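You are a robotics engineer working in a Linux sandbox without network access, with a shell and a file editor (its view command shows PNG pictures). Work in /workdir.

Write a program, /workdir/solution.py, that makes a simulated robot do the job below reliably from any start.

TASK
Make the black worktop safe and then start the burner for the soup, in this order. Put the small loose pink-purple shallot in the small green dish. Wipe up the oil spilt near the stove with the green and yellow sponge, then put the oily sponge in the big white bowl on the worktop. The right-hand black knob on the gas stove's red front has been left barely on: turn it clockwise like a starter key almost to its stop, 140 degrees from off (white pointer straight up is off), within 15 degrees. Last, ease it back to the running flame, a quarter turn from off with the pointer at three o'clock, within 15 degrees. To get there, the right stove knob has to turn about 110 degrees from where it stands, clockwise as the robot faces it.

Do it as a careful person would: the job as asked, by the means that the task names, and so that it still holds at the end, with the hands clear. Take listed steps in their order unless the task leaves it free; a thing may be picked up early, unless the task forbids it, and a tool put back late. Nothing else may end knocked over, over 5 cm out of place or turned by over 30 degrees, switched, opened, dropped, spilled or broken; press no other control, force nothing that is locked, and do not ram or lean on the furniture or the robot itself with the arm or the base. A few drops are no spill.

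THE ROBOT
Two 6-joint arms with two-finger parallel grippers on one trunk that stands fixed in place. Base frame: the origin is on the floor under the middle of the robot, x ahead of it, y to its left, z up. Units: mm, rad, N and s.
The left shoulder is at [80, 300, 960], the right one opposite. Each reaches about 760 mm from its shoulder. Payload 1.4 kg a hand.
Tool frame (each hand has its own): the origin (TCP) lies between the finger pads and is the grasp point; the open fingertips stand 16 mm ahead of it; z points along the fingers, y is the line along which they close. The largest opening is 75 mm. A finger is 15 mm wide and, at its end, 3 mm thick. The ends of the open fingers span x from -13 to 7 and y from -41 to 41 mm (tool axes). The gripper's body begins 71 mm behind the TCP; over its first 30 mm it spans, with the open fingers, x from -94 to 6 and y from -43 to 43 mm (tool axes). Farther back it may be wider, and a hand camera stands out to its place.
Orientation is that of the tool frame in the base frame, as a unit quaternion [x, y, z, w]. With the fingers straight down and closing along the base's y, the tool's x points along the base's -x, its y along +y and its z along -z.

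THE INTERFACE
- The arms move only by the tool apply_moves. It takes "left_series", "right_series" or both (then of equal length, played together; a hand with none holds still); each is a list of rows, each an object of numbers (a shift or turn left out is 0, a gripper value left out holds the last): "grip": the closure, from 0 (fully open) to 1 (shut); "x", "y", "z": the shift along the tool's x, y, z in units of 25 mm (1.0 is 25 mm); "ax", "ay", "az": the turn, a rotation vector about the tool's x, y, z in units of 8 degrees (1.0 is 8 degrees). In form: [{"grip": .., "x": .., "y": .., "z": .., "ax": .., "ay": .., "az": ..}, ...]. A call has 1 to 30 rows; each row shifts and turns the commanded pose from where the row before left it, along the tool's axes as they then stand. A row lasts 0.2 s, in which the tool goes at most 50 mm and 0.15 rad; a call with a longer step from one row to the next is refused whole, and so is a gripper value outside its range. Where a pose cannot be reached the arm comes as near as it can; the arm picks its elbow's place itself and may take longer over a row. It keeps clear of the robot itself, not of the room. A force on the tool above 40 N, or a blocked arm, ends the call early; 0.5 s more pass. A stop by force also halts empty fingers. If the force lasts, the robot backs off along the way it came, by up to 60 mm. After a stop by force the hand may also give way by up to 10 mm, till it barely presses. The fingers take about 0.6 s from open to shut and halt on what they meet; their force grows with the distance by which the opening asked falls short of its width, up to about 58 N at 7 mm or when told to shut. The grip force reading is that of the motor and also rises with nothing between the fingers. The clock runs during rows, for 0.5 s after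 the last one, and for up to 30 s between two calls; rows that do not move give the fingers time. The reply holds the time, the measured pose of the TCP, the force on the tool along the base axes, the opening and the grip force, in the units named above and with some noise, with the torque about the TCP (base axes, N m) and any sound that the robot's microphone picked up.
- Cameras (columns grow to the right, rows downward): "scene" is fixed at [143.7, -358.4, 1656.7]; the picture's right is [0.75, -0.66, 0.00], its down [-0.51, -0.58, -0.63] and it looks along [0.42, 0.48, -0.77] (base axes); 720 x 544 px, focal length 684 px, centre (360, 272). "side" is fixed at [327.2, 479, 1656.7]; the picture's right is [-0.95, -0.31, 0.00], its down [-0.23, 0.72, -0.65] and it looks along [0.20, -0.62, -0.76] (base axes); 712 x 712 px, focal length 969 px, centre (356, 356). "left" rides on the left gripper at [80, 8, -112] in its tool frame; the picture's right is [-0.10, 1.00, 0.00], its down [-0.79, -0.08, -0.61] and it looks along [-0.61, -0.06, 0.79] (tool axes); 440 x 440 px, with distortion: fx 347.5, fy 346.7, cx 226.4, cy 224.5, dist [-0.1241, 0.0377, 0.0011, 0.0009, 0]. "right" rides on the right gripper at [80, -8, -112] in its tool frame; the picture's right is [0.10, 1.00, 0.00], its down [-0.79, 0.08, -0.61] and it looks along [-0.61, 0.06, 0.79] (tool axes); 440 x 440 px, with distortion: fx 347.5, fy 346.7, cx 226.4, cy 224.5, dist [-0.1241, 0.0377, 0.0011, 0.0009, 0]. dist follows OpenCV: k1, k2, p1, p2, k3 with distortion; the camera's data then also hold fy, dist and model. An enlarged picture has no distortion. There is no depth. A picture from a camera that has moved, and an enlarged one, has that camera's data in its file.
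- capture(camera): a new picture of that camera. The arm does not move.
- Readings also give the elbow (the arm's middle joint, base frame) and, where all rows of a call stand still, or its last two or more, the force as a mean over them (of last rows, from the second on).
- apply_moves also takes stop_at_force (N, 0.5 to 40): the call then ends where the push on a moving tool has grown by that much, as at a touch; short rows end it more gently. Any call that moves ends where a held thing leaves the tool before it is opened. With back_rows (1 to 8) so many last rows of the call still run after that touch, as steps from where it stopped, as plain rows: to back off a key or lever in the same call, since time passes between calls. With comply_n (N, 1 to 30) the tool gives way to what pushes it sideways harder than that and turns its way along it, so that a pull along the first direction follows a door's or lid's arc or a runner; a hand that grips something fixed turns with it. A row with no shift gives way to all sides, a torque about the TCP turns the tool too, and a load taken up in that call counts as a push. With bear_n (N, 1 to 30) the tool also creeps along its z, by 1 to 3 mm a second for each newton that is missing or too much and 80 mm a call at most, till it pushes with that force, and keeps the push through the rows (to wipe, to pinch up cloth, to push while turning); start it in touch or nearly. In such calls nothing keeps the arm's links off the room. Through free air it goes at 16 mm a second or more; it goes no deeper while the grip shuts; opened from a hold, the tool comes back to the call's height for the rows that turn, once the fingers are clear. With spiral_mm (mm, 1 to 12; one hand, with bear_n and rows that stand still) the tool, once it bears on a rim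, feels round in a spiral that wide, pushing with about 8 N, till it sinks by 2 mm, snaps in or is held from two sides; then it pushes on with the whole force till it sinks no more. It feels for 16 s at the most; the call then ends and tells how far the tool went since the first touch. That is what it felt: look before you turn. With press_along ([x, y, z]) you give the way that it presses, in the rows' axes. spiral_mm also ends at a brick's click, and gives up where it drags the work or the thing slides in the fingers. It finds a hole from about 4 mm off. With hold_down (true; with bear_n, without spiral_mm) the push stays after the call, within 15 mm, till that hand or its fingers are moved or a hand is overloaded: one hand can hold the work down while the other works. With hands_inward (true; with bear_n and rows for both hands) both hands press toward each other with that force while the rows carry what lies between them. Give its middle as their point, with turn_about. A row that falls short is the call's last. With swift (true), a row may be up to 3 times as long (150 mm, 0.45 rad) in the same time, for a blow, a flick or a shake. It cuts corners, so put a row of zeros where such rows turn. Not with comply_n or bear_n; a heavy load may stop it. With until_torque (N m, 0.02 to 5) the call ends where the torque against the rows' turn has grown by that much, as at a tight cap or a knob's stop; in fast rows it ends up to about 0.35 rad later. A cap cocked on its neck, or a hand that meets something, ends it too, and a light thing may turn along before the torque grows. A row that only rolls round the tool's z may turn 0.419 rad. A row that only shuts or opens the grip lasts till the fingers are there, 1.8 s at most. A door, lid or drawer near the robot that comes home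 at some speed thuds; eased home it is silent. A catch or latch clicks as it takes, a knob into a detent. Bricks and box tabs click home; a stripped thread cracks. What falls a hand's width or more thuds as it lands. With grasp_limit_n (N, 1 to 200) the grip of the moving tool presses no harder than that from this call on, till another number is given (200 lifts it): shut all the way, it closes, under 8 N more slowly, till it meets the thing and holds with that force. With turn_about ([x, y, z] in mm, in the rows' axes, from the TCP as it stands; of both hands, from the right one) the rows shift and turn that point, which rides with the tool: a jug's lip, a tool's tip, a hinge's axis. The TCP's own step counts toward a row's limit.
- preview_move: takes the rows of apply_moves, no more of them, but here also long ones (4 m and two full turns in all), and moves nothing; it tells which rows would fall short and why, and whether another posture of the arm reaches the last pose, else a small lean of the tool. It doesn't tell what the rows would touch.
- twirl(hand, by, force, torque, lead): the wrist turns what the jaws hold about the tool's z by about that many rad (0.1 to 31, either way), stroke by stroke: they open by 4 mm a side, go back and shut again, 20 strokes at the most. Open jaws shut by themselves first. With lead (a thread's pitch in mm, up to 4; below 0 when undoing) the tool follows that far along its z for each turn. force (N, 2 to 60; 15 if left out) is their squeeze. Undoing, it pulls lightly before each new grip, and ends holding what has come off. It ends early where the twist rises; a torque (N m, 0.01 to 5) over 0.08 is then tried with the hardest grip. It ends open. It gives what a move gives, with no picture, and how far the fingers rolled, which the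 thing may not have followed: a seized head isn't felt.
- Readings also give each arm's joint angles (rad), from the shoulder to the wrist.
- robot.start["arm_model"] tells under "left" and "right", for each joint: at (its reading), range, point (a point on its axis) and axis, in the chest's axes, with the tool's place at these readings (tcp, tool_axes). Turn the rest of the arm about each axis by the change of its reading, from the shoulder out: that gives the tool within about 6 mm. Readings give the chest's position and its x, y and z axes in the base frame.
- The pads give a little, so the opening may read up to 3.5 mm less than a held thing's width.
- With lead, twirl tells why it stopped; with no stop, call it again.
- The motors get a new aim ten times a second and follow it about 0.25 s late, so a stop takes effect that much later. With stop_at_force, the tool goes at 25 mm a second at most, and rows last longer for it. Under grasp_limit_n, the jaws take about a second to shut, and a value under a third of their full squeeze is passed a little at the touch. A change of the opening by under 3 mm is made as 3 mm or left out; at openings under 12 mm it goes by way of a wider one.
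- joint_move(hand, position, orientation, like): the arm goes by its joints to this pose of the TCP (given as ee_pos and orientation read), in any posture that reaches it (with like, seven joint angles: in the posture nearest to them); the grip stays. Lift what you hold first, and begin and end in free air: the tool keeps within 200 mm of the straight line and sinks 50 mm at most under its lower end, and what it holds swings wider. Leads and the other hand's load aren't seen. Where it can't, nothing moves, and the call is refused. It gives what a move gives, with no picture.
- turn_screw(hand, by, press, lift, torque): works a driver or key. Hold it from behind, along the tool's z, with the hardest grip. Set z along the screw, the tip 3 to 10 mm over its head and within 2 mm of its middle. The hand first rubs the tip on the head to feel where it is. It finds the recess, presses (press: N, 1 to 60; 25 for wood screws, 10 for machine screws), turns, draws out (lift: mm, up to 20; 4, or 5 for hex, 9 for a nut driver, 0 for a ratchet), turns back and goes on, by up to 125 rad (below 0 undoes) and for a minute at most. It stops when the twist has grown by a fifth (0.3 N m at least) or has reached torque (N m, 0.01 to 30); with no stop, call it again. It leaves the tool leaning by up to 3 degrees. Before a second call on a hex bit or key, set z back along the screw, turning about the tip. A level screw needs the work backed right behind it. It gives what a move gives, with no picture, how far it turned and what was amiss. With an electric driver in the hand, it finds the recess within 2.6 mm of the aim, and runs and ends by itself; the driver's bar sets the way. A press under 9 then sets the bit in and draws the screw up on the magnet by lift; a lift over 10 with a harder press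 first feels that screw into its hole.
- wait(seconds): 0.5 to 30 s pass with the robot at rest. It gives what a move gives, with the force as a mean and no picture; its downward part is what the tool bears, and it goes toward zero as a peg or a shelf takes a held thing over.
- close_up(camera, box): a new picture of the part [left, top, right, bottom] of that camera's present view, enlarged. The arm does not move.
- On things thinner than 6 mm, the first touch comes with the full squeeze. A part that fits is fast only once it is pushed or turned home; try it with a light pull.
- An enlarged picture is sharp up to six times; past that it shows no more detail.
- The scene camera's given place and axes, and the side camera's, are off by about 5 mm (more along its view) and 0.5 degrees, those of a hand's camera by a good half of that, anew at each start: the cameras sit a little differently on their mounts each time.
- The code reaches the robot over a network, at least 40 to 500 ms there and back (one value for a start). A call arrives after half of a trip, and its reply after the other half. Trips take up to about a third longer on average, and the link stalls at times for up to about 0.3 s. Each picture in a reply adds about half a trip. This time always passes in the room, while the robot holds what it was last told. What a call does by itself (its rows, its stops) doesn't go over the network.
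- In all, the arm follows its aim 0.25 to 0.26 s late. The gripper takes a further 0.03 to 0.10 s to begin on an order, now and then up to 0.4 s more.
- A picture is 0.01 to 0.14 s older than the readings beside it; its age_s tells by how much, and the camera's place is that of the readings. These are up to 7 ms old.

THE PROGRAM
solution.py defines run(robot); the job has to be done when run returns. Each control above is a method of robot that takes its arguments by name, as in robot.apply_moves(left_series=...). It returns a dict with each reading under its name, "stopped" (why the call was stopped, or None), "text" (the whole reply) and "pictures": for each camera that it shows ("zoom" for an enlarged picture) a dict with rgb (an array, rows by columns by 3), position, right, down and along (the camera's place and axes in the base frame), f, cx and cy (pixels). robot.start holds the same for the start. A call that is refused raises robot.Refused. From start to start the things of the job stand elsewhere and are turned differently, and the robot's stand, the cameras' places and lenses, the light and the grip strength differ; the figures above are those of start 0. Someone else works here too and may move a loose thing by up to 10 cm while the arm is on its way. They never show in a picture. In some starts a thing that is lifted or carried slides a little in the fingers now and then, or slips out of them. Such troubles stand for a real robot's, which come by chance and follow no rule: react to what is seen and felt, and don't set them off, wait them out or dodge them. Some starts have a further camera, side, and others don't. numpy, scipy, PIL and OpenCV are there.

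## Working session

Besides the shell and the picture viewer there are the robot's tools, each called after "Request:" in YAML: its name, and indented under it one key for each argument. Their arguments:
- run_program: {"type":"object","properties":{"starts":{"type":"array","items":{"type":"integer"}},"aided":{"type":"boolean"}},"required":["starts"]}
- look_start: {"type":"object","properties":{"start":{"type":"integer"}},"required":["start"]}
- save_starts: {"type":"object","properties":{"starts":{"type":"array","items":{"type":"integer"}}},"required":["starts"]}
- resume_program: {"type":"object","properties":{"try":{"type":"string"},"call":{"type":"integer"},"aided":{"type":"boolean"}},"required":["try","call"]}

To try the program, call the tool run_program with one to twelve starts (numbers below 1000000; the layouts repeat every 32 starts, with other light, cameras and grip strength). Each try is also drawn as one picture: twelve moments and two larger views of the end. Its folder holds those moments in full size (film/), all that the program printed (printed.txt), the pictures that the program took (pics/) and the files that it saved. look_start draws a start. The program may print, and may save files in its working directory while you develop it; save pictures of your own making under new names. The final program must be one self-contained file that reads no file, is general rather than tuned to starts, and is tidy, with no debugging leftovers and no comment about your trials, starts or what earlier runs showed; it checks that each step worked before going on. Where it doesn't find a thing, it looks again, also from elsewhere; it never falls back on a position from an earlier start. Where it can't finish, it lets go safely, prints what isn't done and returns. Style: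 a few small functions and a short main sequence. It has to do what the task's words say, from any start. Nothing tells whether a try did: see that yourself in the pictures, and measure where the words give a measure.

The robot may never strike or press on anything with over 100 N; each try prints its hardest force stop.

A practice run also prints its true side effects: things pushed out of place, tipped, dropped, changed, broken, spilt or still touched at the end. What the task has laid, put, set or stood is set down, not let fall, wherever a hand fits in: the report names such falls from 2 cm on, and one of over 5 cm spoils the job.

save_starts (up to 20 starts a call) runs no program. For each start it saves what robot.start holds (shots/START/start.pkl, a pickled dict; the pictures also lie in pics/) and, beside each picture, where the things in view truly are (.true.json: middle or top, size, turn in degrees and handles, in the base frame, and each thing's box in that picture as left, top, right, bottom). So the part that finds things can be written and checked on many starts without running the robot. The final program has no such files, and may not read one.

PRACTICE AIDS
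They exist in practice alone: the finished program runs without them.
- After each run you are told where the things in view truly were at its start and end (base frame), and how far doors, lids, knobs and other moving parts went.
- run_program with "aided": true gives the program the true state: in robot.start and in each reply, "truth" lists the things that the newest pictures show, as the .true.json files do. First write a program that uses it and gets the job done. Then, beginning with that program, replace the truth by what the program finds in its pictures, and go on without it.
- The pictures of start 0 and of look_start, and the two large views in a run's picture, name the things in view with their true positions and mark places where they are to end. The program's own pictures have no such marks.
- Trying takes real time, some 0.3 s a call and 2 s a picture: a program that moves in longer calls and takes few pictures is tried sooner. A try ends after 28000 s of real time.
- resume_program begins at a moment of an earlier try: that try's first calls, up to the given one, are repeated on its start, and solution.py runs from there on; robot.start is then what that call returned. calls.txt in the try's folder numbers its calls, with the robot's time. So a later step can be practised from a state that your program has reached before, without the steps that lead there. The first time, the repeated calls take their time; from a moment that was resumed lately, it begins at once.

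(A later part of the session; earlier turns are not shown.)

Request:
run_program:
  starts: [169,163,165,172,176,177,178,181,183,184,185,188]

```text
start 169: the program ran to its end; ended at 249 s after 144 calls; force stops 0; side effects: none; picture: runs/019_start169/film.png
truly, at the start (base frame, mm): shallot middle [588.0, -142.0, 833.0], turned 124.0 degrees; sauce dish middle [680.0, -250.0, 831.0], turned -90.0 degrees; sponge middle [545.0, -257.0, 836.0]; noodle bowl middle [716.0, -75.0, 862.0], turned -90.0 degrees; right stove knob middle [603.0, 140.0, 892.0], turned to 30.0 degrees (shut 0.0, open 150.0); pot holder cloth middle [545.0, 215.0, 821.0], its own corners [[501.0, 317.0, 821.0], [492.0, 117.0, 821.0], [591.0, 113.0, 822.0], [600.0, 312.0, 821.0]], 100% lying open; bag of garlic middle [553.0, -430.0, 860.0], turned -90.0 degrees; stove rag middle [546.0, 487.0, 821.0], its own corners [[479.0, 577.0, 821.0], [514.0, 381.0, 821.0], [612.0, 397.0, 822.0], [577.0, 594.0, 821.0]], 100% lying open; lotus seed jar middle [610.0, -512.0, 885.0], turned -71.0 degrees; rice sack middle [290.0, -460.0, 597.0], turned -90.0 degrees; tan hand towel middle [236.0, 593.0, 800.0], its own corners [[109.0, 619.0, 714.0], [306.0, 487.0, 713.0], [393.0, 623.0, 824.0], [194.0, 750.0, 823.0]], 64% lying open; candied fruit tin middle [730.0, -430.0, 895.0], turned -80.0 degrees; left stove knob middle [603.0, 610.0, 892.0], turned to 0.0 degrees (shut 0.0, open 150.0); bag of bags middle [449.0, -491.0, 601.0], turned -90.0 degrees; spatula middle [765.0, -240.0, 968.0], turned -90.0 degrees; bag of rice crackers middle [731.0, -430.0, 1020.0], turned -80.0 degrees
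truly, at the end (base frame, mm): shallot middle [673.0, -254.0, 838.0], turned 115.0 degrees; sauce dish middle [680.0, -250.0, 831.0], turned -90.0 degrees; sponge middle [716.0, -80.0, 859.0]; noodle bowl middle [714.0, -79.0, 862.0], turned -98.0 degrees; right stove knob middle [603.0, 140.0, 892.0], turned to 89.9 degrees (shut 0.0, open 150.0); pot holder cloth middle [545.0, 215.0, 821.0], its own corners [[501.0, 317.0, 821.0], [492.0, 117.0, 821.0], [591.0, 113.0, 822.0], [600.0, 312.0, 821.0]], 100% lying open; bag of garlic middle [553.0, -430.0, 860.0], turned -90.0 degrees; stove rag middle [546.0, 487.0, 821.0], its own corners [[479.0, 577.0, 821.0], [514.0, 381.0, 821.0], [612.0, 397.0, 822.0], [577.0, 594.0, 821.0]], 100% lying open; lotus seed jar middle [610.0, -512.0, 885.0], turned -71.0 degrees; spatula middle [765.0, -240.0, 968.0], turned -90.0 degrees; spatula middle [775.0, -240.0, 975.0], turned -90.0 degrees; bag of rice crackers middle [731.0, -430.0, 1020.0], turned -80.0 degrees; spatula middle [785.0, -240.0, 982.0], turned -90.0 degrees; candied fruit tin middle [730.0, -430.0, 895.0], turned -80.0 degrees; small pot middle [795.0, 150.0, 1025.0], turned -80.0 degrees; utensil pot middle [800.0, -240.0, 905.0], turned -90.0 degrees
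truly, parts that move: right stove knob turns from 0 (shut) to 150 (open) degrees: 30 at the start, 30 to 137.9 on the way, 89.9 at the end; left stove knob turns from 0 (shut) to 150 (open) degrees: 0 at the start, 0 to 0 on the way, 0 at the end

start 163: the program ran to its end; ended at 219 s after 133 calls; force stops 0; side effects: sponge was let fall 3 cm into its place; picture: runs/019_start163/film.png
truly, at the start (base frame, mm): shallot middle [557.0, -167.0, 833.0], turned -78.0 degrees; sauce dish middle [730.0, -200.0, 831.0], turned -90.0 degrees; sponge middle [600.0, -251.0, 836.0]; noodle bowl middle [770.0, -50.0, 862.0], turned -90.0 degrees; right stove knob middle [653.0, 190.0, 892.0], turned to 30.0 degrees (shut 0.0, open 150.0); pot holder cloth middle [595.0, 265.0, 821.0], its own corners [[551.0, 367.0, 821.0], [542.0, 167.0, 821.0], [641.0, 163.0, 822.0], [650.0, 362.0, 821.0]], 100% lying open; bag of garlic middle [603.0, -380.0, 860.0], turned -90.0 degrees; rice sack middle [340.0, -410.0, 597.0], turned -90.0 degrees; lotus seed jar middle [660.0, -462.0, 885.0], turned -71.0 degrees; stove rag middle [596.0, 537.0, 821.0], its own corners [[529.0, 627.0, 821.0], [564.0, 431.0, 821.0], [662.0, 447.0, 822.0], [627.0, 644.0, 821.0]], 100% lying open; hand cream tube middle [610.0, -530.0, 935.0], turned -80.0 degrees; bag of bags middle [499.0, -441.0, 601.0], turned -90.0 degrees; tan hand towel middle [286.0, 643.0, 800.0], its own corners [[159.0, 669.0, 714.0], [356.0, 537.0, 713.0], [443.0, 673.0, 824.0], [244.0, 800.0, 823.0]], 64% lying open; fermented tofu jar middle [687.0, -536.0, 870.0], turned -90.0 degrees; lime soda can middle [600.0, -630.0, 885.0], turned -75.0 degrees; candied fruit tin middle [780.0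, -380.0, 895.0], turned -80.0 degrees
truly, at the end (base frame, mm): shallot middle [741.0, -202.0, 838.0], turned -95.0 degrees; sauce dish middle [729.0, -201.0, 831.0], turned -91.0 degrees; sponge middle [768.0, -53.0, 860.0]; noodle bowl middle [767.0, -51.0, 862.0], turned -91.0 degrees; right stove knob middle [653.0, 190.0, 892.0], turned to 95.0 degrees (shut 0.0, open 150.0); pot holder cloth middle [595.0, 265.0, 821.0], its own corners [[551.0, 367.0, 821.0], [542.0, 167.0, 821.0], [641.0, 163.0, 822.0], [650.0, 362.0, 821.0]], 100% lying open; bag of garlic middle [603.0, -380.0, 860.0], turned -90.0 degrees; lotus seed jar middle [660.0, -462.0, 885.0], turned -71.0 degrees; hand cream tube middle [610.0, -530.0, 935.0], turned -80.0 degrees; stove rag middle [596.0, 537.0, 821.0], its own corners [[529.0, 627.0, 821.0], [564.0, 431.0, 821.0], [662.0, 447.0, 822.0], [627.0, 644.0, 821.0]], 100% lying open; bag of rice crackers middle [781.0, -380.0, 1020.0], turned -80.0 degrees; rice sack middle [340.0, -410.0, 597.0], turned -90.0 degrees; candied fruit tin middle [780.0, -380.0, 895.0], turned -80.0 degrees; spatula middle [815.0, -190.0, 968.0], turned -90.0 degrees; fermented tofu jar middle [687.0, -536.0, 870.0], turned -90.0 degrees; spatula middle [825.0, -190.0, 975.0], turned -90.0 degrees
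truly, parts that move: right stove knob turns from 0 (shut) to 150 (open) degrees: 30 at the start, 30 to 136 on the way, 95 at the end

start 165: the program ran to its end; ended at 227 s after 129 calls; force stops 0; side effects: none; picture: runs/019_start165/film.png
truly, at the start (base frame, mm): shallot middle [550.0, -216.0, 833.0], turned -36.0 degrees; sauce dish middle [680.0, -250.0, 831.0], turned -90.0 degrees; sponge middle [536.0, -301.0, 836.0]; noodle bowl middle [720.0, -100.0, 862.0], turned -90.0 degrees; right stove knob middle [603.0, 140.0, 892.0], turned to 30.0 degrees (shut 0.0, open 150.0); pot holder cloth middle [545.0, 215.0, 821.0], its own corners [[501.0, 317.0, 821.0], [492.0, 117.0, 821.0], [591.0, 113.0, 822.0], [600.0, 312.0, 821.0]], 100% lying open; bag of garlic middle [553.0, -430.0, 860.0], turned -90.0 degrees; stove rag middle [546.0, 487.0, 821.0], its own corners [[479.0, 577.0, 821.0], [514.0, 381.0, 821.0], [612.0, 397.0, 822.0], [577.0, 594.0, 821.0]], 100% lying open; lotus seed jar middle [610.0, -512.0, 885.0], turned -71.0 degrees; hand cream tube middle [560.0, -580.0, 935.0], turned -80.0 degrees; rice sack middle [290.0, -460.0, 597.0], turned -90.0 degrees; tan hand towel middle [236.0, 593.0, 800.0], its own corners [[109.0, 619.0, 714.0], [306.0, 487.0, 713.0], [393.0, 623.0, 824.0], [194.0, 750.0, 823.0]], 64% lying open; candied fruit tin middle [730.0, -430.0, 895.0], turned -80.0 degrees; left stove knob middle [603.0, 610.0, 892.0], turned to 0.0 degrees (shut 0.0, open 150.0); fermented tofu jar middle [637.0, -586.0, 870.0], turned -90.0 degrees; bag of bags middle [449.0, -491.0, 601.0], turned -90.0 degrees
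truly, at the end (base frame, mm): shallot middle [690.0, -244.0, 838.0], turned -38.0 degrees; sauce dish middle [680.0, -250.0, 831.0], turned -90.0 degrees; sponge middle [725.0, -101.0, 860.0]; noodle bowl middle [719.0, -100.0, 862.0], turned -90.0 degrees; right stove knob middle [603.0, 140.0, 892.0], turned to 90.4 degrees (shut 0.0, open 150.0); pot holder cloth middle [545.0, 215.0, 821.0], its own corners [[501.0, 317.0, 821.0], [492.0, 117.0, 821.0], [591.0, 113.0, 822.0], [600.0, 312.0, 821.0]], 100% lying open; bag of garlic middle [553.0, -430.0, 860.0], turned -90.0 degrees; stove rag middle [546.0, 487.0, 821.0], its own corners [[479.0, 577.0, 821.0], [514.0, 381.0, 821.0], [612.0, 397.0, 822.0], [577.0, 594.0, 821.0]], 100% lying open; lotus seed jar middle [610.0, -512.0, 885.0], turned -71.0 degrees; spatula middle [765.0, -240.0, 968.0], turned -90.0 degrees; hand cream tube middle [560.0, -580.0, 935.0], turned -80.0 degrees; spatula middle [775.0, -240.0, 975.0], turned -90.0 degrees; bag of rice crackers middle [731.0, -430.0, 1020.0], turned -80.0 degrees; spatula middle [785.0, -240.0, 982.0], turned -90.0 degrees; candied fruit tin middle [730.0, -430.0, 895.0], turned -80.0 degrees; small pot middle [795.0, 150.0, 1025.0], turned -80.0 degrees
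truly, parts that move: right stove knob turns from 0 (shut) to 150 (open) degrees: 30 at the start, 30 to 138.1 on the way, 90.4 at the end; left stove knob turns from 0 (shut) to 150 (open) degrees: 0 at the start, 0 to 0 on the way, 0 at the end

start 172: the program ran to its end; ended at 263 s after 141 calls; force stops 0; side effects: sponge was let fall 3 cm into its place; picture: runs/019_start172/film.png
truly, at the start (base frame, mm): shallot middle [534.0, -98.0, 833.0], turned -49.0 degrees; sauce dish middle [680.0, -200.0, 831.0], turned -90.0 degrees; sponge middle [536.0, -234.0, 836.0]; noodle bowl middle [757.0, -19.0, 862.0], turned 84.0 degrees; right stove knob middle [603.0, 190.0, 892.0], turned to 30.0 degrees (shut 0.0, open 150.0); pot holder cloth middle [545.0, 265.0, 821.0], its own corners [[501.0, 367.0, 821.0], [492.0, 167.0, 821.0], [591.0, 163.0, 822.0], [600.0, 362.0, 821.0]], 100% lying open; bag of garlic middle [553.0, -380.0, 860.0], turned -90.0 degrees; lotus seed jar middle [610.0, -462.0, 885.0], turned -71.0 degrees; hand cream tube middle [560.0, -530.0, 935.0], turned -80.0 degrees; stove rag middle [546.0, 537.0, 821.0], its own corners [[479.0, 627.0, 821.0], [514.0, 431.0, 821.0], [612.0, 447.0, 822.0], [577.0, 644.0, 821.0]], 100% lying open; rice sack middle [290.0, -410.0, 597.0], turned -90.0 degrees; fermented tofu jar middle [637.0, -536.0, 870.0], turned -90.0 degrees; candied fruit tin middle [730.0, -380.0, 895.0], turned -80.0 degrees; bag of bags middle [449.0, -441.0, 601.0], turned -90.0 degrees; lime soda can middle [550.0, -630.0, 885.0], turned -75.0 degrees; bag of rice crackers middle [731.0, -380.0, 1020.0], turned -80.0 degrees
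truly, at the end (base frame, mm): shallot middle [691.0, -195.0, 838.0], turned -58.0 degrees; sauce dish middle [680.0, -200.0, 831.0], turned -90.0 degrees; sponge middle [753.0, -22.0, 859.0]; noodle bowl middle [756.0, -20.0, 862.0], turned 83.0 degrees; right stove knob middle [603.0, 190.0, 892.0], turned to 92.9 degrees (shut 0.0, open 150.0); pot holder cloth middle [545.0, 265.0, 821.0], its own corners [[501.0, 367.0, 821.0], [492.0, 167.0, 821.0], [591.0, 163.0, 822.0], [600.0, 362.0, 821.0]], 100% lying open; bag of garlic middle [553.0, -380.0, 860.0], turned -90.0 degrees; lotus seed jar middle [610.0, -462.0, 885.0], turned -71.0 degrees; hand cream tube middle [560.0, -530.0, 935.0], turned -80.0 degrees; bag of rice crackers middle [731.0, -380.0, 1020.0], turned -80.0 degrees; stove rag middle [546.0, 537.0, 821.0], its own corners [[479.0, 627.0, 821.0], [514.0, 431.0, 821.0], [612.0, 447.0, 822.0], [577.0, 644.0, 821.0]], 100% lying open; candied fruit tin middle [730.0, -380.0, 895.0], turned -80.0 degrees; spatula middle [765.0, -190.0, 968.0], turned -90.0 degrees; spatula middle [775.0, -190.0, 975.0], turned -90.0 degrees; spatula middle [785.0, -190.0, 982.0], turned -90.0 degrees; fermented tofu jar middle [637.0, -536.0, 870.0], turned -90.0 degrees
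truly, parts that move: right stove knob turns from 0 (shut) to 150 (open) degrees: 30 at the start, 30 to 137.7 on the way, 92.9 at the end

start 176: the program ran to its end; ended at 223 s after 130 calls; force stops 0; side effects: sponge was let fall 3 cm into its place; picture: runs/019_start176/film.png
truly, at the start (base frame, mm): shallot middle [544.0, -40.0, 833.0], turned 4.0 degrees; sauce dish middle [680.0, -150.0, 831.0], turned -90.0 degrees; sponge middle [544.0, -210.0, 836.0]; noodle bowl middle [740.0, 23.0, 862.0], turned -6.0 degrees; right stove knob middle [603.0, 240.0, 892.0], turned to 30.0 degrees (shut 0.0, open 150.0); bag of garlic middle [553.0, -330.0, 860.0], turned -90.0 degrees; pot holder cloth middle [545.0, 315.0, 821.0], its own corners [[501.0, 417.0, 821.0], [492.0, 217.0, 821.0], [591.0, 213.0, 822.0], [600.0, 412.0, 821.0]], 100% lying open; lotus seed jar middle [610.0, -412.0, 885.0], turned -71.0 degrees; hand cream tube middle [560.0, -480.0, 935.0], turned -80.0 degrees; rice sack middle [290.0, -360.0, 597.0], turned -90.0 degrees; fermented tofu jar middle [637.0, -486.0, 870.0], turned -90.0 degrees; stove rag middle [546.0, 587.0, 821.0], its own corners [[479.0, 677.0, 821.0], [514.0, 481.0, 821.0], [612.0, 497.0, 822.0], [577.0, 694.0, 821.0]], 100% lying open; bag of bags middle [449.0, -391.0, 601.0], turned -90.0 degrees; candied fruit tin middle [730.0, -330.0, 895.0], turned -80.0 degrees; bag of rice crackers middle [731.0, -330.0, 1020.0], turned -80.0 degrees; oyster sauce bottle middle [771.0, -458.0, 910.0], turned -83.0 degrees
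truly, at the end (base frame, mm): shallot middle [685.0, -146.0, 838.0], turned -14.0 degrees; sauce dish middle [680.0, -150.0, 831.0], turned -90.0 degrees; sponge middle [736.0, 21.0, 859.0]; noodle bowl middle [738.0, 22.0, 862.0], turned -7.0 degrees; right stove knob middle [603.0, 240.0, 892.0], turned to 94.6 degrees (shut 0.0, open 150.0); bag of garlic middle [553.0, -330.0, 860.0], turned -90.0 degrees; pot holder cloth middle [545.0, 315.0, 821.0], its own corners [[501.0, 417.0, 821.0], [492.0, 217.0, 821.0], [591.0, 213.0, 822.0], [600.0, 412.0, 821.0]], 100% lying open; lotus seed jar middle [610.0, -412.0, 885.0], turned -71.0 degrees; hand cream tube middle [560.0, -480.0, 935.0], turned -80.0 degrees; bag of rice crackers middle [731.0, -330.0, 1020.0], turned -80.0 degrees; fermented tofu jar middle [637.0, -486.0, 870.0], turned -90.0 degrees; candied fruit tin middle [730.0, -330.0, 895.0], turned -80.0 degrees; spatula middle [765.0, -140.0, 968.0], turned -90.0 degrees; spatula middle [775.0, -140.0, 975.0], turned -90.0 degrees; small pot middle [795.0, 250.0, 1025.0], turned -80.0 degrees; rice sack middle [290.0, -360.0, 597.0], turned -90.0 degrees
truly, parts that move: right stove knob turns from 0 (shut) to 150 (open) degrees: 30 at the start, 30 to 138 on the way, 94.6 at the end

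start 177: the program ran to its end; ended at 212 s after 137 calls; force stops 0; side effects: bench sponge was dropped, not set down; sponge was let fall 6 cm into its place; picture: runs/019_start177/film.png
truly, at the start (base frame, mm): shallot middle [598.0, -22.0, 833.0], turned 0.0 degrees; sauce dish middle [680.0, -150.0, 831.0], turned -90.0 degrees; sponge middle [543.0, -125.0, 836.0]; noodle bowl middle [720.0, 0.0, 862.0], turned -90.0 degrees; right stove knob middle [603.0, 240.0, 892.0], turned to 30.0 degrees (shut 0.0, open 150.0); bag of garlic middle [553.0, -330.0, 860.0], turned -90.0 degrees; pot holder cloth middle [545.0, 315.0, 821.0], its own corners [[501.0, 417.0, 821.0], [492.0, 217.0, 821.0], [591.0, 213.0, 822.0], [600.0, 412.0, 821.0]], 100% lying open; lotus seed jar middle [610.0, -412.0, 885.0], turned -71.0 degrees; hand cream tube middle [560.0, -480.0, 935.0], turned -80.0 degrees; rice sack middle [290.0, -360.0, 597.0], turned -90.0 degrees; fermented tofu jar middle [637.0, -486.0, 870.0], turned -90.0 degrees; lime soda can middle [550.0, -580.0, 885.0], turned -75.0 degrees; stove rag middle [546.0, 587.0, 821.0], its own corners [[479.0, 677.0, 821.0], [514.0, 481.0, 821.0], [612.0, 497.0, 822.0], [577.0, 694.0, 821.0]], 100% lying open; bag of bags middle [449.0, -391.0, 601.0], turned -90.0 degrees; candied fruit tin middle [730.0, -330.0, 895.0], turned -80.0 degrees; bag of rice crackers middle [731.0, -330.0, 1020.0], turned -80.0 degrees
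truly, at the end (base frame, mm): shallot middle [680.0, -142.0, 838.0], turned 1.0 degrees; sauce dish middle [680.0, -150.0, 831.0], turned -90.0 degrees; sponge middle [818.0, 18.0, 860.0]; noodle bowl middle [814.0, 16.0, 862.0], turned -91.0 degrees; right stove knob middle [603.0, 240.0, 892.0], turned to 93.6 degrees (shut 0.0, open 150.0); bag of garlic middle [553.0, -330.0, 860.0], turned -90.0 degrees; pot holder cloth middle [545.0, 315.0, 821.0], its own corners [[501.0, 417.0, 821.0], [492.0, 217.0, 821.0], [591.0, 213.0, 822.0], [600.0, 412.0, 821.0]], 100% lying open; lotus seed jar middle [610.0, -412.0, 885.0], turned -71.0 degrees; hand cream tube middle [560.0, -480.0, 935.0], turned -80.0 degrees; bag of rice crackers middle [731.0, -330.0, 1020.0], turned -80.0 degrees; candied fruit tin middle [730.0, -330.0, 895.0], turned -80.0 degrees; fermented tofu jar middle [637.0, -486.0, 870.0], turned -90.0 degrees; lime soda can middle [550.0, -580.0, 885.0], turned -75.0 degrees; spatula middle [765.0, -140.0, 968.0], turned -90.0 degrees; spatula middle [775.0, -140.0, 975.0], turned -90.0 degrees; small pot middle [795.0, 250.0, 1025.0], turned -80.0 degrees
truly, parts that move: right stove knob turns from 0 (shut) to 150 (open) degrees: 30 at the start, 30 to 134.9 on the way, 93.6 at the end

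start 178: the program ran to its end; ended at 215 s after 124 calls; force stops 0; side effects: sponge was let fall 3 cm into its place; picture: runs/019_start178/film.png
truly, at the start (base frame, mm): shallot middle [556.0, -88.0, 833.0], turned 121.0 degrees; sauce dish middle [680.0, -200.0, 831.0], turned -90.0 degrees; sponge middle [562.0, -229.0, 836.0]; noodle bowl middle [720.0, -50.0, 862.0], turned -90.0 degrees; right stove knob middle [603.0, 190.0, 892.0], turned to 30.0 degrees (shut 0.0, open 150.0); pot holder cloth middle [545.0, 265.0, 821.0], its own corners [[501.0, 367.0, 821.0], [492.0, 167.0, 821.0], [591.0, 163.0, 822.0], [600.0, 362.0, 821.0]], 100% lying open; bag of garlic middle [553.0, -380.0, 860.0], turned -90.0 degrees; lotus seed jar middle [610.0, -462.0, 885.0], turned -71.0 degrees; stove rag middle [546.0, 537.0, 821.0], its own corners [[479.0, 627.0, 821.0], [514.0, 431.0, 821.0], [612.0, 447.0, 822.0], [577.0, 644.0, 821.0]], 100% lying open; hand cream tube middle [560.0, -530.0, 935.0], turned -80.0 degrees; rice sack middle [290.0, -410.0, 597.0], turned -90.0 degrees; fermented tofu jar middle [637.0, -536.0, 870.0], turned -90.0 degrees; candied fruit tin middle [730.0, -380.0, 895.0], turned -80.0 degrees; bag of bags middle [449.0, -441.0, 601.0], turned -90.0 degrees; lime soda can middle [550.0, -630.0, 885.0], turned -75.0 degrees; bag of rice crackers middle [731.0, -380.0, 1020.0], turned -80.0 degrees
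truly, at the end (base frame, mm): shallot middle [668.0, -204.0, 838.0], turned 105.0 degrees; sauce dish middle [680.0, -200.0, 831.0], turned -90.0 degrees; sponge middle [721.0, -55.0, 860.0]; noodle bowl middle [720.0, -50.0, 862.0], turned -90.0 degrees; right stove knob middle [603.0, 190.0, 892.0], turned to 93.5 degrees (shut 0.0, open 150.0); pot holder cloth middle [545.0, 265.0, 821.0], its own corners [[501.0, 367.0, 821.0], [492.0, 167.0, 821.0], [591.0, 163.0, 822.0], [600.0, 362.0, 821.0]], 100% lying open; bag of garlic middle [553.0, -380.0, 860.0], turned -90.0 degrees; lotus seed jar middle [610.0, -462.0, 885.0], turned -71.0 degrees; hand cream tube middle [560.0, -530.0, 935.0], turned -80.0 degrees; bag of rice crackers middle [731.0, -380.0, 1020.0], turned -80.0 degrees; stove rag middle [546.0, 537.0, 821.0], its own corners [[479.0, 627.0, 821.0], [514.0, 431.0, 821.0], [612.0, 447.0, 822.0], [577.0, 644.0, 821.0]], 100% lying open; candied fruit tin middle [730.0, -380.0, 895.0], turned -80.0 degrees; spatula middle [765.0, -190.0, 968.0], turned -90.0 degrees; spatula middle [775.0, -190.0, 975.0], turned -90.0 degrees; spatula middle [785.0, -190.0, 982.0], turned -90.0 degrees; fermented tofu jar middle [637.0, -536.0, 870.0], turned -90.0 degrees
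truly, parts that move: right stove knob turns from 0 (shut) to 150 (open) degrees: 30 at the start, 30 to 138.3 on the way, 93.5 at the end

start 181: the program ran to its end; ended at 228 s after 134 calls; force stops 0; side effects: none; picture: runs/019_start181/film.png
truly, at the start (base frame, mm): shallot middle [589.0, -77.0, 833.0], turned 80.0 degrees; sauce dish middle [680.0, -200.0, 831.0], turned -90.0 degrees; sponge middle [529.0, -173.0, 836.0]; noodle bowl middle [720.0, -50.0, 862.0], turned -90.0 degrees; right stove knob middle [603.0, 190.0, 892.0], turned to 30.0 degrees (shut 0.0, open 150.0); pot holder cloth middle [545.0, 265.0, 821.0], its own corners [[501.0, 367.0, 821.0], [492.0, 167.0, 821.0], [591.0, 163.0, 822.0], [600.0, 362.0, 821.0]], 100% lying open; bag of garlic middle [553.0, -380.0, 860.0], turned -90.0 degrees; lotus seed jar middle [610.0, -462.0, 885.0], turned -71.0 degrees; hand cream tube middle [560.0, -530.0, 935.0], turned -80.0 degrees; stove rag middle [546.0, 537.0, 821.0], its own corners [[479.0, 627.0, 821.0], [514.0, 431.0, 821.0], [612.0, 447.0, 822.0], [577.0, 644.0, 821.0]], 100% lying open; rice sack middle [290.0, -410.0, 597.0], turned -90.0 degrees; fermented tofu jar middle [637.0, -536.0, 870.0], turned -90.0 degrees; candied fruit tin middle [730.0, -380.0, 895.0], turned -80.0 degrees; bag of bags middle [449.0, -441.0, 601.0], turned -90.0 degrees; bag of rice crackers middle [731.0, -380.0, 1020.0], turned -80.0 degrees; tan hand towel middle [236.0, 643.0, 800.0], its own corners [[109.0, 669.0, 714.0], [306.0, 537.0, 713.0], [393.0, 673.0, 824.0], [194.0, 800.0, 823.0]], 64% lying open
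truly, at the end (base frame, mm): shallot middle [673.0, -199.0, 838.0], turned 88.0 degrees; sauce dish middle [680.0, -200.0, 831.0], turned -90.0 degrees; sponge middle [715.0, -51.0, 859.0]; noodle bowl middle [711.0, -51.0, 862.0], turned -78.0 degrees; right stove knob middle [603.0, 190.0, 892.0], turned to 96.0 degrees (shut 0.0, open 150.0); pot holder cloth middle [545.0, 265.0, 821.0], its own corners [[501.0, 367.0, 821.0], [492.0, 167.0, 821.0], [591.0, 163.0, 822.0], [600.0, 362.0, 821.0]], 100% lying open; bag of garlic middle [553.0, -380.0, 860.0], turned -90.0 degrees; lotus seed jar middle [610.0, -462.0, 885.0], turned -71.0 degrees; hand cream tube middle [560.0, -530.0, 935.0], turned -80.0 degrees; stove rag middle [546.0, 537.0, 821.0], its own corners [[479.0, 627.0, 821.0], [514.0, 431.0, 821.0], [612.0, 447.0, 822.0], [577.0, 644.0, 821.0]], 100% lying open; bag of rice crackers middle [731.0, -380.0, 1020.0], turned -80.0 degrees; candied fruit tin middle [730.0, -380.0, 895.0], turned -80.0 degrees; spatula middle [765.0, -190.0, 968.0], turned -90.0 degrees; spatula middle [775.0, -190.0, 975.0], turned -90.0 degrees; fermented tofu jar middle [637.0, -536.0, 870.0], turned -90.0 degrees; spatula middle [785.0, -190.0, 982.0], turned -90.0 degrees
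truly, parts that move: right stove knob turns from 0 (shut) to 150 (open) degrees: 30 at the start, 30 to 134.9 on the way, 96 at the end

start 183: the program ran to its end; ended at 270 s after 139 calls; force stops 0; side effects: sponge was let fall 2 cm into its place; picture: runs/019_start183/film.png
truly, at the start (base frame, mm): shallot middle [525.0, -98.0, 833.0], turned -110.0 degrees; sauce dish middle [680.0, -200.0, 831.0], turned -90.0 degrees; sponge middle [539.0, -232.0, 836.0]; noodle bowl middle [720.0, -50.0, 862.0], turned -90.0 degrees; right stove knob middle [603.0, 190.0, 892.0], turned to 30.0 degrees (shut 0.0, open 150.0); pot holder cloth middle [545.0, 265.0, 821.0], its own corners [[501.0, 367.0, 821.0], [492.0, 167.0, 821.0], [591.0, 163.0, 822.0], [600.0, 362.0, 821.0]], 100% lying open; bag of garlic middle [553.0, -380.0, 860.0], turned -90.0 degrees; lotus seed jar middle [610.0, -462.0, 885.0], turned -71.0 degrees; hand cream tube middle [560.0, -530.0, 935.0], turned -80.0 degrees; stove rag middle [546.0, 537.0, 821.0], its own corners [[479.0, 627.0, 821.0], [514.0, 431.0, 821.0], [612.0, 447.0, 822.0], [577.0, 644.0, 821.0]], 100% lying open; rice sack middle [290.0, -410.0, 597.0], turned -90.0 degrees; fermented tofu jar middle [637.0, -536.0, 870.0], turned -90.0 degrees; candied fruit tin middle [730.0, -380.0, 895.0], turned -80.0 degrees; bag of bags middle [449.0, -441.0, 601.0], turned -90.0 degrees; lime soda can middle [550.0, -630.0, 885.0], turned -75.0 degrees; bag of rice crackers middle [731.0, -380.0, 1020.0], turned -80.0 degrees
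truly, at the end (base frame, mm): shallot middle [689.0, -203.0, 838.0], turned -111.0 degrees; sauce dish middle [680.0, -200.0, 831.0], turned -90.0 degrees; sponge middle [716.0, -53.0, 860.0]; noodle bowl middle [718.0, -50.0, 862.0], turned -86.0 degrees; right stove knob middle [603.0, 190.0, 892.0], turned to 94.1 degrees (shut 0.0, open 150.0); pot holder cloth middle [545.0, 265.0, 821.0], its own corners [[501.0, 367.0, 821.0], [492.0, 167.0, 821.0], [591.0, 163.0, 822.0], [600.0, 362.0, 821.0]], 100% lying open; bag of garlic middle [553.0, -380.0, 860.0], turned -90.0 degrees; lotus seed jar middle [610.0, -462.0, 885.0], turned -71.0 degrees; hand cream tube middle [560.0, -530.0, 935.0], turned -80.0 degrees; bag of rice crackers middle [731.0, -380.0, 1020.0], turned -80.0 degrees; stove rag middle [546.0, 537.0, 821.0], its own corners [[479.0, 627.0, 821.0], [514.0, 431.0, 821.0], [612.0, 447.0, 822.0], [577.0, 644.0, 821.0]], 100% lying open; spatula middle [765.0, -190.0, 968.0], turned -90.0 degrees; candied fruit tin middle [730.0, -380.0, 895.0], turned -80.0 degrees; spatula middle [775.0, -190.0, 975.0], turned -90.0 degrees; spatula middle [785.0, -190.0, 982.0], turned -90.0 degrees; fermented tofu jar middle [637.0, -536.0, 870.0], turned -90.0 degrees
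truly, parts that move: right stove knob turns from 0 (shut) to 150 (open) degrees: 30 at the start, 30 to 136.1 on the way, 94.1 at the end

start 184: the program ran to its end; ended at 223 s after 128 calls; force stops 0; side effects: sponge was let fall 2 cm into its place; picture: runs/019_start184/film.png
truly, at the start (base frame, mm): shallot middle [503.0, -119.0, 833.0], turned -152.0 degrees; sauce dish middle [680.0, -200.0, 831.0], turned -90.0 degrees; sponge middle [534.0, -227.0, 836.0]; noodle bowl middle [720.0, -50.0, 862.0], turned -90.0 degrees; right stove knob middle [603.0, 190.0, 892.0], turned to 30.0 degrees (shut 0.0, open 150.0); pot holder cloth middle [545.0, 265.0, 821.0], its own corners [[501.0, 367.0, 821.0], [492.0, 167.0, 821.0], [591.0, 163.0, 822.0], [600.0, 362.0, 821.0]], 100% lying open; bag of garlic middle [553.0, -380.0, 860.0], turned -90.0 degrees; lotus seed jar middle [610.0, -462.0, 885.0], turned -71.0 degrees; stove rag middle [546.0, 537.0, 821.0], its own corners [[479.0, 627.0, 821.0], [514.0, 431.0, 821.0], [612.0, 447.0, 822.0], [577.0, 644.0, 821.0]], 100% lying open; hand cream tube middle [560.0, -530.0, 935.0], turned -80.0 degrees; rice sack middle [290.0, -410.0, 597.0], turned -90.0 degrees; fermented tofu jar middle [637.0, -536.0, 870.0], turned -90.0 degrees; candied fruit tin middle [730.0, -380.0, 895.0], turned -80.0 degrees; bag of bags middle [449.0, -441.0, 601.0], turned -90.0 degrees; lime soda can middle [550.0, -630.0, 885.0], turned -75.0 degrees; bag of rice crackers middle [731.0, -380.0, 1020.0], turned -80.0 degrees
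truly, at the end (base frame, mm): shallot middle [679.0, -210.0, 838.0], turned 160.0 degrees; sauce dish middle [680.0, -200.0, 831.0], turned -90.0 degrees; sponge middle [718.0, -53.0, 859.0]; noodle bowl middle [720.0, -50.0, 862.0], turned -91.0 degrees; right stove knob middle [603.0, 190.0, 892.0], turned to 92.7 degrees (shut 0.0, open 150.0); pot holder cloth middle [545.0, 265.0, 821.0], its own corners [[501.0, 367.0, 821.0], [492.0, 167.0, 821.0], [591.0, 163.0, 822.0], [600.0, 362.0, 821.0]], 100% lying open; bag of garlic middle [553.0, -380.0, 860.0], turned -90.0 degrees; lotus seed jar middle [610.0, -462.0, 885.0], turned -71.0 degrees; hand cream tube middle [560.0, -530.0, 935.0], turned -80.0 degrees; bag of rice crackers middle [731.0, -380.0, 1020.0], turned -80.0 degrees; stove rag middle [546.0, 537.0, 821.0], its own corners [[479.0, 627.0, 821.0], [514.0, 431.0, 821.0], [612.0, 447.0, 822.0], [577.0, 644.0, 821.0]], 100% lying open; spatula middle [765.0, -190.0, 968.0], turned -90.0 degrees; candied fruit tin middle [730.0, -380.0, 895.0], turned -80.0 degrees; spatula middle [775.0, -190.0, 975.0], turned -90.0 degrees; spatula middle [785.0, -190.0, 982.0], turned -90.0 degrees; fermented tofu jar middle [637.0, -536.0, 870.0], turned -90.0 degrees
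truly, parts that move: right stove knob turns from 0 (shut) to 150 (open) degrees: 30 at the start, 29.6 to 136 on the way, 92.7 at the end

start 185: the program ran to its end; ended at 281 s after 136 calls; force stops 0; side effects: none; picture: runs/019_start185/film.png
truly, at the start (base frame, mm): shallot middle [505.0, -125.0, 833.0], turned 80.0 degrees; sauce dish middle [680.0, -200.0, 831.0], turned -90.0 degrees; sponge middle [559.0, -256.0, 836.0]; noodle bowl middle [720.0, -50.0, 862.0], turned -90.0 degrees; right stove knob middle [603.0, 190.0, 892.0], turned to 30.0 degrees (shut 0.0, open 150.0); pot holder cloth middle [545.0, 265.0, 821.0], its own corners [[501.0, 367.0, 821.0], [492.0, 167.0, 821.0], [591.0, 163.0, 822.0], [600.0, 362.0, 821.0]], 100% lying open; bag of garlic middle [553.0, -380.0, 860.0], turned -90.0 degrees; lotus seed jar middle [610.0, -462.0, 885.0], turned -71.0 degrees; hand cream tube middle [560.0, -530.0, 935.0], turned -80.0 degrees; stove rag middle [546.0, 537.0, 821.0], its own corners [[479.0, 627.0, 821.0], [514.0, 431.0, 821.0], [612.0, 447.0, 822.0], [577.0, 644.0, 821.0]], 100% lying open; rice sack middle [290.0, -410.0, 597.0], turned -90.0 degrees; fermented tofu jar middle [637.0, -536.0, 870.0], turned -90.0 degrees; candied fruit tin middle [730.0, -380.0, 895.0], turned -80.0 degrees; bag of bags middle [449.0, -441.0, 601.0], turned -90.0 degrees; lime soda can middle [550.0, -630.0, 885.0], turned -75.0 degrees; bag of rice crackers middle [731.0, -380.0, 1020.0], turned -80.0 degrees
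truly, at the end (base frame, mm): shallot middle [680.0, -203.0, 839.0], turned 47.0 degrees; sauce dish middle [680.0, -200.0, 831.0], turned -90.0 degrees; sponge middle [723.0, -50.0, 860.0]; noodle bowl middle [720.0, -50.0, 862.0], turned -90.0 degrees; right stove knob middle [603.0, 190.0, 892.0], turned to 88.5 degrees (shut 0.0, open 150.0); pot holder cloth middle [545.0, 265.0, 821.0], its own corners [[501.0, 367.0, 821.0], [492.0, 167.0, 821.0], [591.0, 163.0, 822.0], [600.0, 362.0, 821.0]], 100% lying open; bag of garlic middle [553.0, -380.0, 860.0], turned -90.0 degrees; lotus seed jar middle [610.0, -462.0, 885.0], turned -71.0 degrees; hand cream tube middle [560.0, -530.0, 935.0], turned -80.0 degrees; bag of rice crackers middle [731.0, -380.0, 1020.0], turned -80.0 degrees; stove rag middle [546.0, 537.0, 821.0], its own corners [[479.0, 627.0, 821.0], [514.0, 431.0, 821.0], [612.0, 447.0, 822.0], [577.0, 644.0, 821.0]], 100% lying open; candied fruit tin middle [730.0, -380.0, 895.0], turned -80.0 degrees; spatula middle [765.0, -190.0, 968.0], turned -90.0 degrees; spatula middle [775.0, -190.0, 975.0], turned -90.0 degrees; fermented tofu jar middle [637.0, -536.0, 870.0], turned -90.0 degrees; spatula middle [785.0, -190.0, 982.0], turned -90.0 degrees
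truly, parts that move: right stove knob turns from 0 (shut) to 150 (open) degrees: 30 at the start, 30 to 141.5 on the way, 88.5 at the end

start 188: the program ran to its end; ended at 270 s after 126 calls; force stops 0; side effects: none; picture: runs/019_start188/film.png
truly, at the start (base frame, mm): shallot middle [568.0, -90.0, 833.0], turned 24.0 degrees; sauce dish middle [680.0, -200.0, 831.0], turned -90.0 degrees; sponge middle [561.0, -218.0, 836.0]; noodle bowl middle [720.0, -50.0, 862.0], turned -90.0 degrees; right stove knob middle [603.0, 190.0, 892.0], turned to 30.0 degrees (shut 0.0, open 150.0); pot holder cloth middle [545.0, 265.0, 821.0], its own corners [[501.0, 367.0, 821.0], [492.0, 167.0, 821.0], [591.0, 163.0, 822.0], [600.0, 362.0, 821.0]], 100% lying open; bag of garlic middle [553.0, -380.0, 860.0], turned -90.0 degrees; lotus seed jar middle [610.0, -462.0, 885.0], turned -71.0 degrees; hand cream tube middle [560.0, -530.0, 935.0], turned -80.0 degrees; stove rag middle [546.0, 537.0, 821.0], its own corners [[479.0, 627.0, 821.0], [514.0, 431.0, 821.0], [612.0, 447.0, 822.0], [577.0, 644.0, 821.0]], 100% lying open; rice sack middle [290.0, -410.0, 597.0], turned -90.0 degrees; fermented tofu jar middle [637.0, -536.0, 870.0], turned -90.0 degrees; candied fruit tin middle [730.0, -380.0, 895.0], turned -80.0 degrees; bag of bags middle [449.0, -441.0, 601.0], turned -90.0 degrees; lime soda can middle [550.0, -630.0, 885.0], turned -75.0 degrees; bag of rice crackers middle [731.0, -380.0, 1020.0], turned -80.0 degrees
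truly, at the end (base frame, mm): shallot middle [670.0, -198.0, 838.0], turned 43.0 degrees; sauce dish middle [680.0, -200.0, 831.0], turned -90.0 degrees; sponge middle [722.0, -51.0, 861.0]; noodle bowl middle [716.0, -51.0, 862.0], turned -85.0 degrees; right stove knob middle [603.0, 190.0, 892.0], turned to 94.2 degrees (shut 0.0, open 150.0); pot holder cloth middle [545.0, 265.0, 821.0], its own corners [[501.0, 367.0, 821.0], [492.0, 167.0, 821.0], [591.0, 163.0, 822.0], [600.0, 362.0, 821.0]], 100% lying open; bag of garlic middle [553.0, -380.0, 860.0], turned -90.0 degrees; lotus seed jar middle [610.0, -462.0, 885.0], turned -71.0 degrees; hand cream tube middle [560.0, -530.0, 935.0], turned -80.0 degrees; bag of rice crackers middle [731.0, -380.0, 1020.0], turned -80.0 degrees; stove rag middle [546.0, 537.0, 821.0], its own corners [[479.0, 627.0, 821.0], [514.0, 431.0, 821.0], [612.0, 447.0, 822.0], [577.0, 644.0, 821.0]], 100% lying open; candied fruit tin middle [730.0, -380.0, 895.0], turned -80.0 degrees; spatula middle [765.0, -190.0, 968.0], turned -90.0 degrees; spatula middle [775.0, -190.0, 975.0], turned -90.0 degrees; fermented tofu jar middle [637.0, -536.0, 870.0], turned -90.0 degrees; spatula middle [785.0, -190.0, 982.0], turned -90.0 degrees
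truly, parts that move: right stove knob turns from 0 (shut) to 150 (open) degrees: 30 at the start, 29.9 to 138.4 on the way, 94.2 at the end
```

```bash
cd /workdir; cp -r dev dev_backup7; cp solution.py dev_backup7/solution_final019.py; rm -f dev/m1.png; python3 dev/oilf.py 019; ls runs/019_start177 runs/019_start177/pics; cat runs/019_start177/printed.txt; cat runs/019_start177/calls.txt | tail -80
```

```text
runs/019_start177:
calls.txt
film
film.png
pics
printed.txt
solution.py

runs/019_start177/pics:
000_left.json
000_left.png
000_right.json
000_right.png
000_scene.json
000_scene.png
000_side.json
000_side.png
002_right.json
002_right.png
005_right.json
005_right.png
008_right.json
008_right.png
013_right.json
013_right.png
017_right.json
017_right.png
029_right.json
029_right.png
031_right.json
031_right.png
033_right.json
033_right.png
045_right.json
045_right.png
049_right.json
049_right.png
051_right.json
051_right.png
054_right.json
054_right.png
056_right.json
056_right.png
060_right.json
060_right.png
062_right.json
062_right.png
066_right.json
066_right.png
069_right.json
069_right.png
101_left.json
101_left.png
103_left.json
103_left.png
106_left.json
106_left.png
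108_left.json
108_left.png
118_left.json
118_left.png
123_left.json
123_left.png
135_right.json
135_right.png
139_left.json
139_left.png
142_left.json
142_left.png
146_left.json
146_left.png
149_left.json
149_left.png
153_left.json
153_left.png
156_left.json
156_left.png
157_left.json
157_left.png
159_left.json
159_left.png
163_left.json
163_left.png
58 88.8 s apply_moves
59 90.2 s apply_moves
60 92.5 s apply_moves
61 93.7 s apply_moves
62 95.5 s apply_moves
63 98.2 s apply_moves
64 100.4 s apply_moves
65 101.3 s apply_moves
66 103.5 s apply_moves
67 104.6 s apply_moves
68 107.0 s apply_moves
69 108.1 s apply_moves
70 110.3 s apply_moves
71 111.4 s apply_moves
72 113.8 s apply_moves
73 115.0 s apply_moves
74 117.3 s apply_moves
75 118.5 s apply_moves
76 120.4 s apply_moves
77 121.8 s apply_moves
78 123.1 s apply_moves
79 125.9 s apply_moves
80 128.9 s apply_moves
81 128.9 s capture
82 132.0 s apply_moves
83 132.0 s capture
84 134.5 s apply_moves
85 134.6 s capture
86 137.6 s apply_moves
87 137.6 s capture
88 139.2 s apply_moves
89 140.3 s apply_moves
90 141.4 s apply_moves
91 143.2 s apply_moves
92 144.0 s apply_moves
93 144.7 s apply_moves
94 145.5 s apply_moves
95 146.2 s apply_moves
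96 146.3 s capture
97 147.3 s apply_moves
98 148.2 s apply_moves
99 149.2 s apply_moves
100 150.1 s apply_moves
101 150.2 s capture
102 152.2 s apply_moves
103 154.0 s apply_moves
104 155.5 s apply_moves
105 156.9 s apply_moves
106 158.0 s apply_moves
107 164.0 s apply_moves
108 165.7 s apply_moves
109 168.7 s apply_moves
110 171.7 s apply_moves
111 171.7 s capture
112 175.1 s apply_moves
113 177.3 s apply_moves
114 177.3 s capture
115 179.0 s apply_moves
116 182.1 s apply_moves
117 182.2 s capture
118 183.8 s apply_moves
119 184.9 s apply_moves
120 185.0 s capture
121 187.2 s apply_moves
122 188.4 s apply_moves
123 188.4 s capture
124 190.0 s apply_moves
125 191.2 s apply_moves
126 193.3 s apply_moves
127 193.4 s capture
128 198.8 s apply_moves
129 198.8 s capture
130 198.9 s capture
131 203.1 s apply_moves
132 203.2 s capture
133 205.2 s apply_moves
134 207.1 s apply_moves
135 208.3 s apply_moves
136 208.3 s capture
137 211.6 s apply_moves
```

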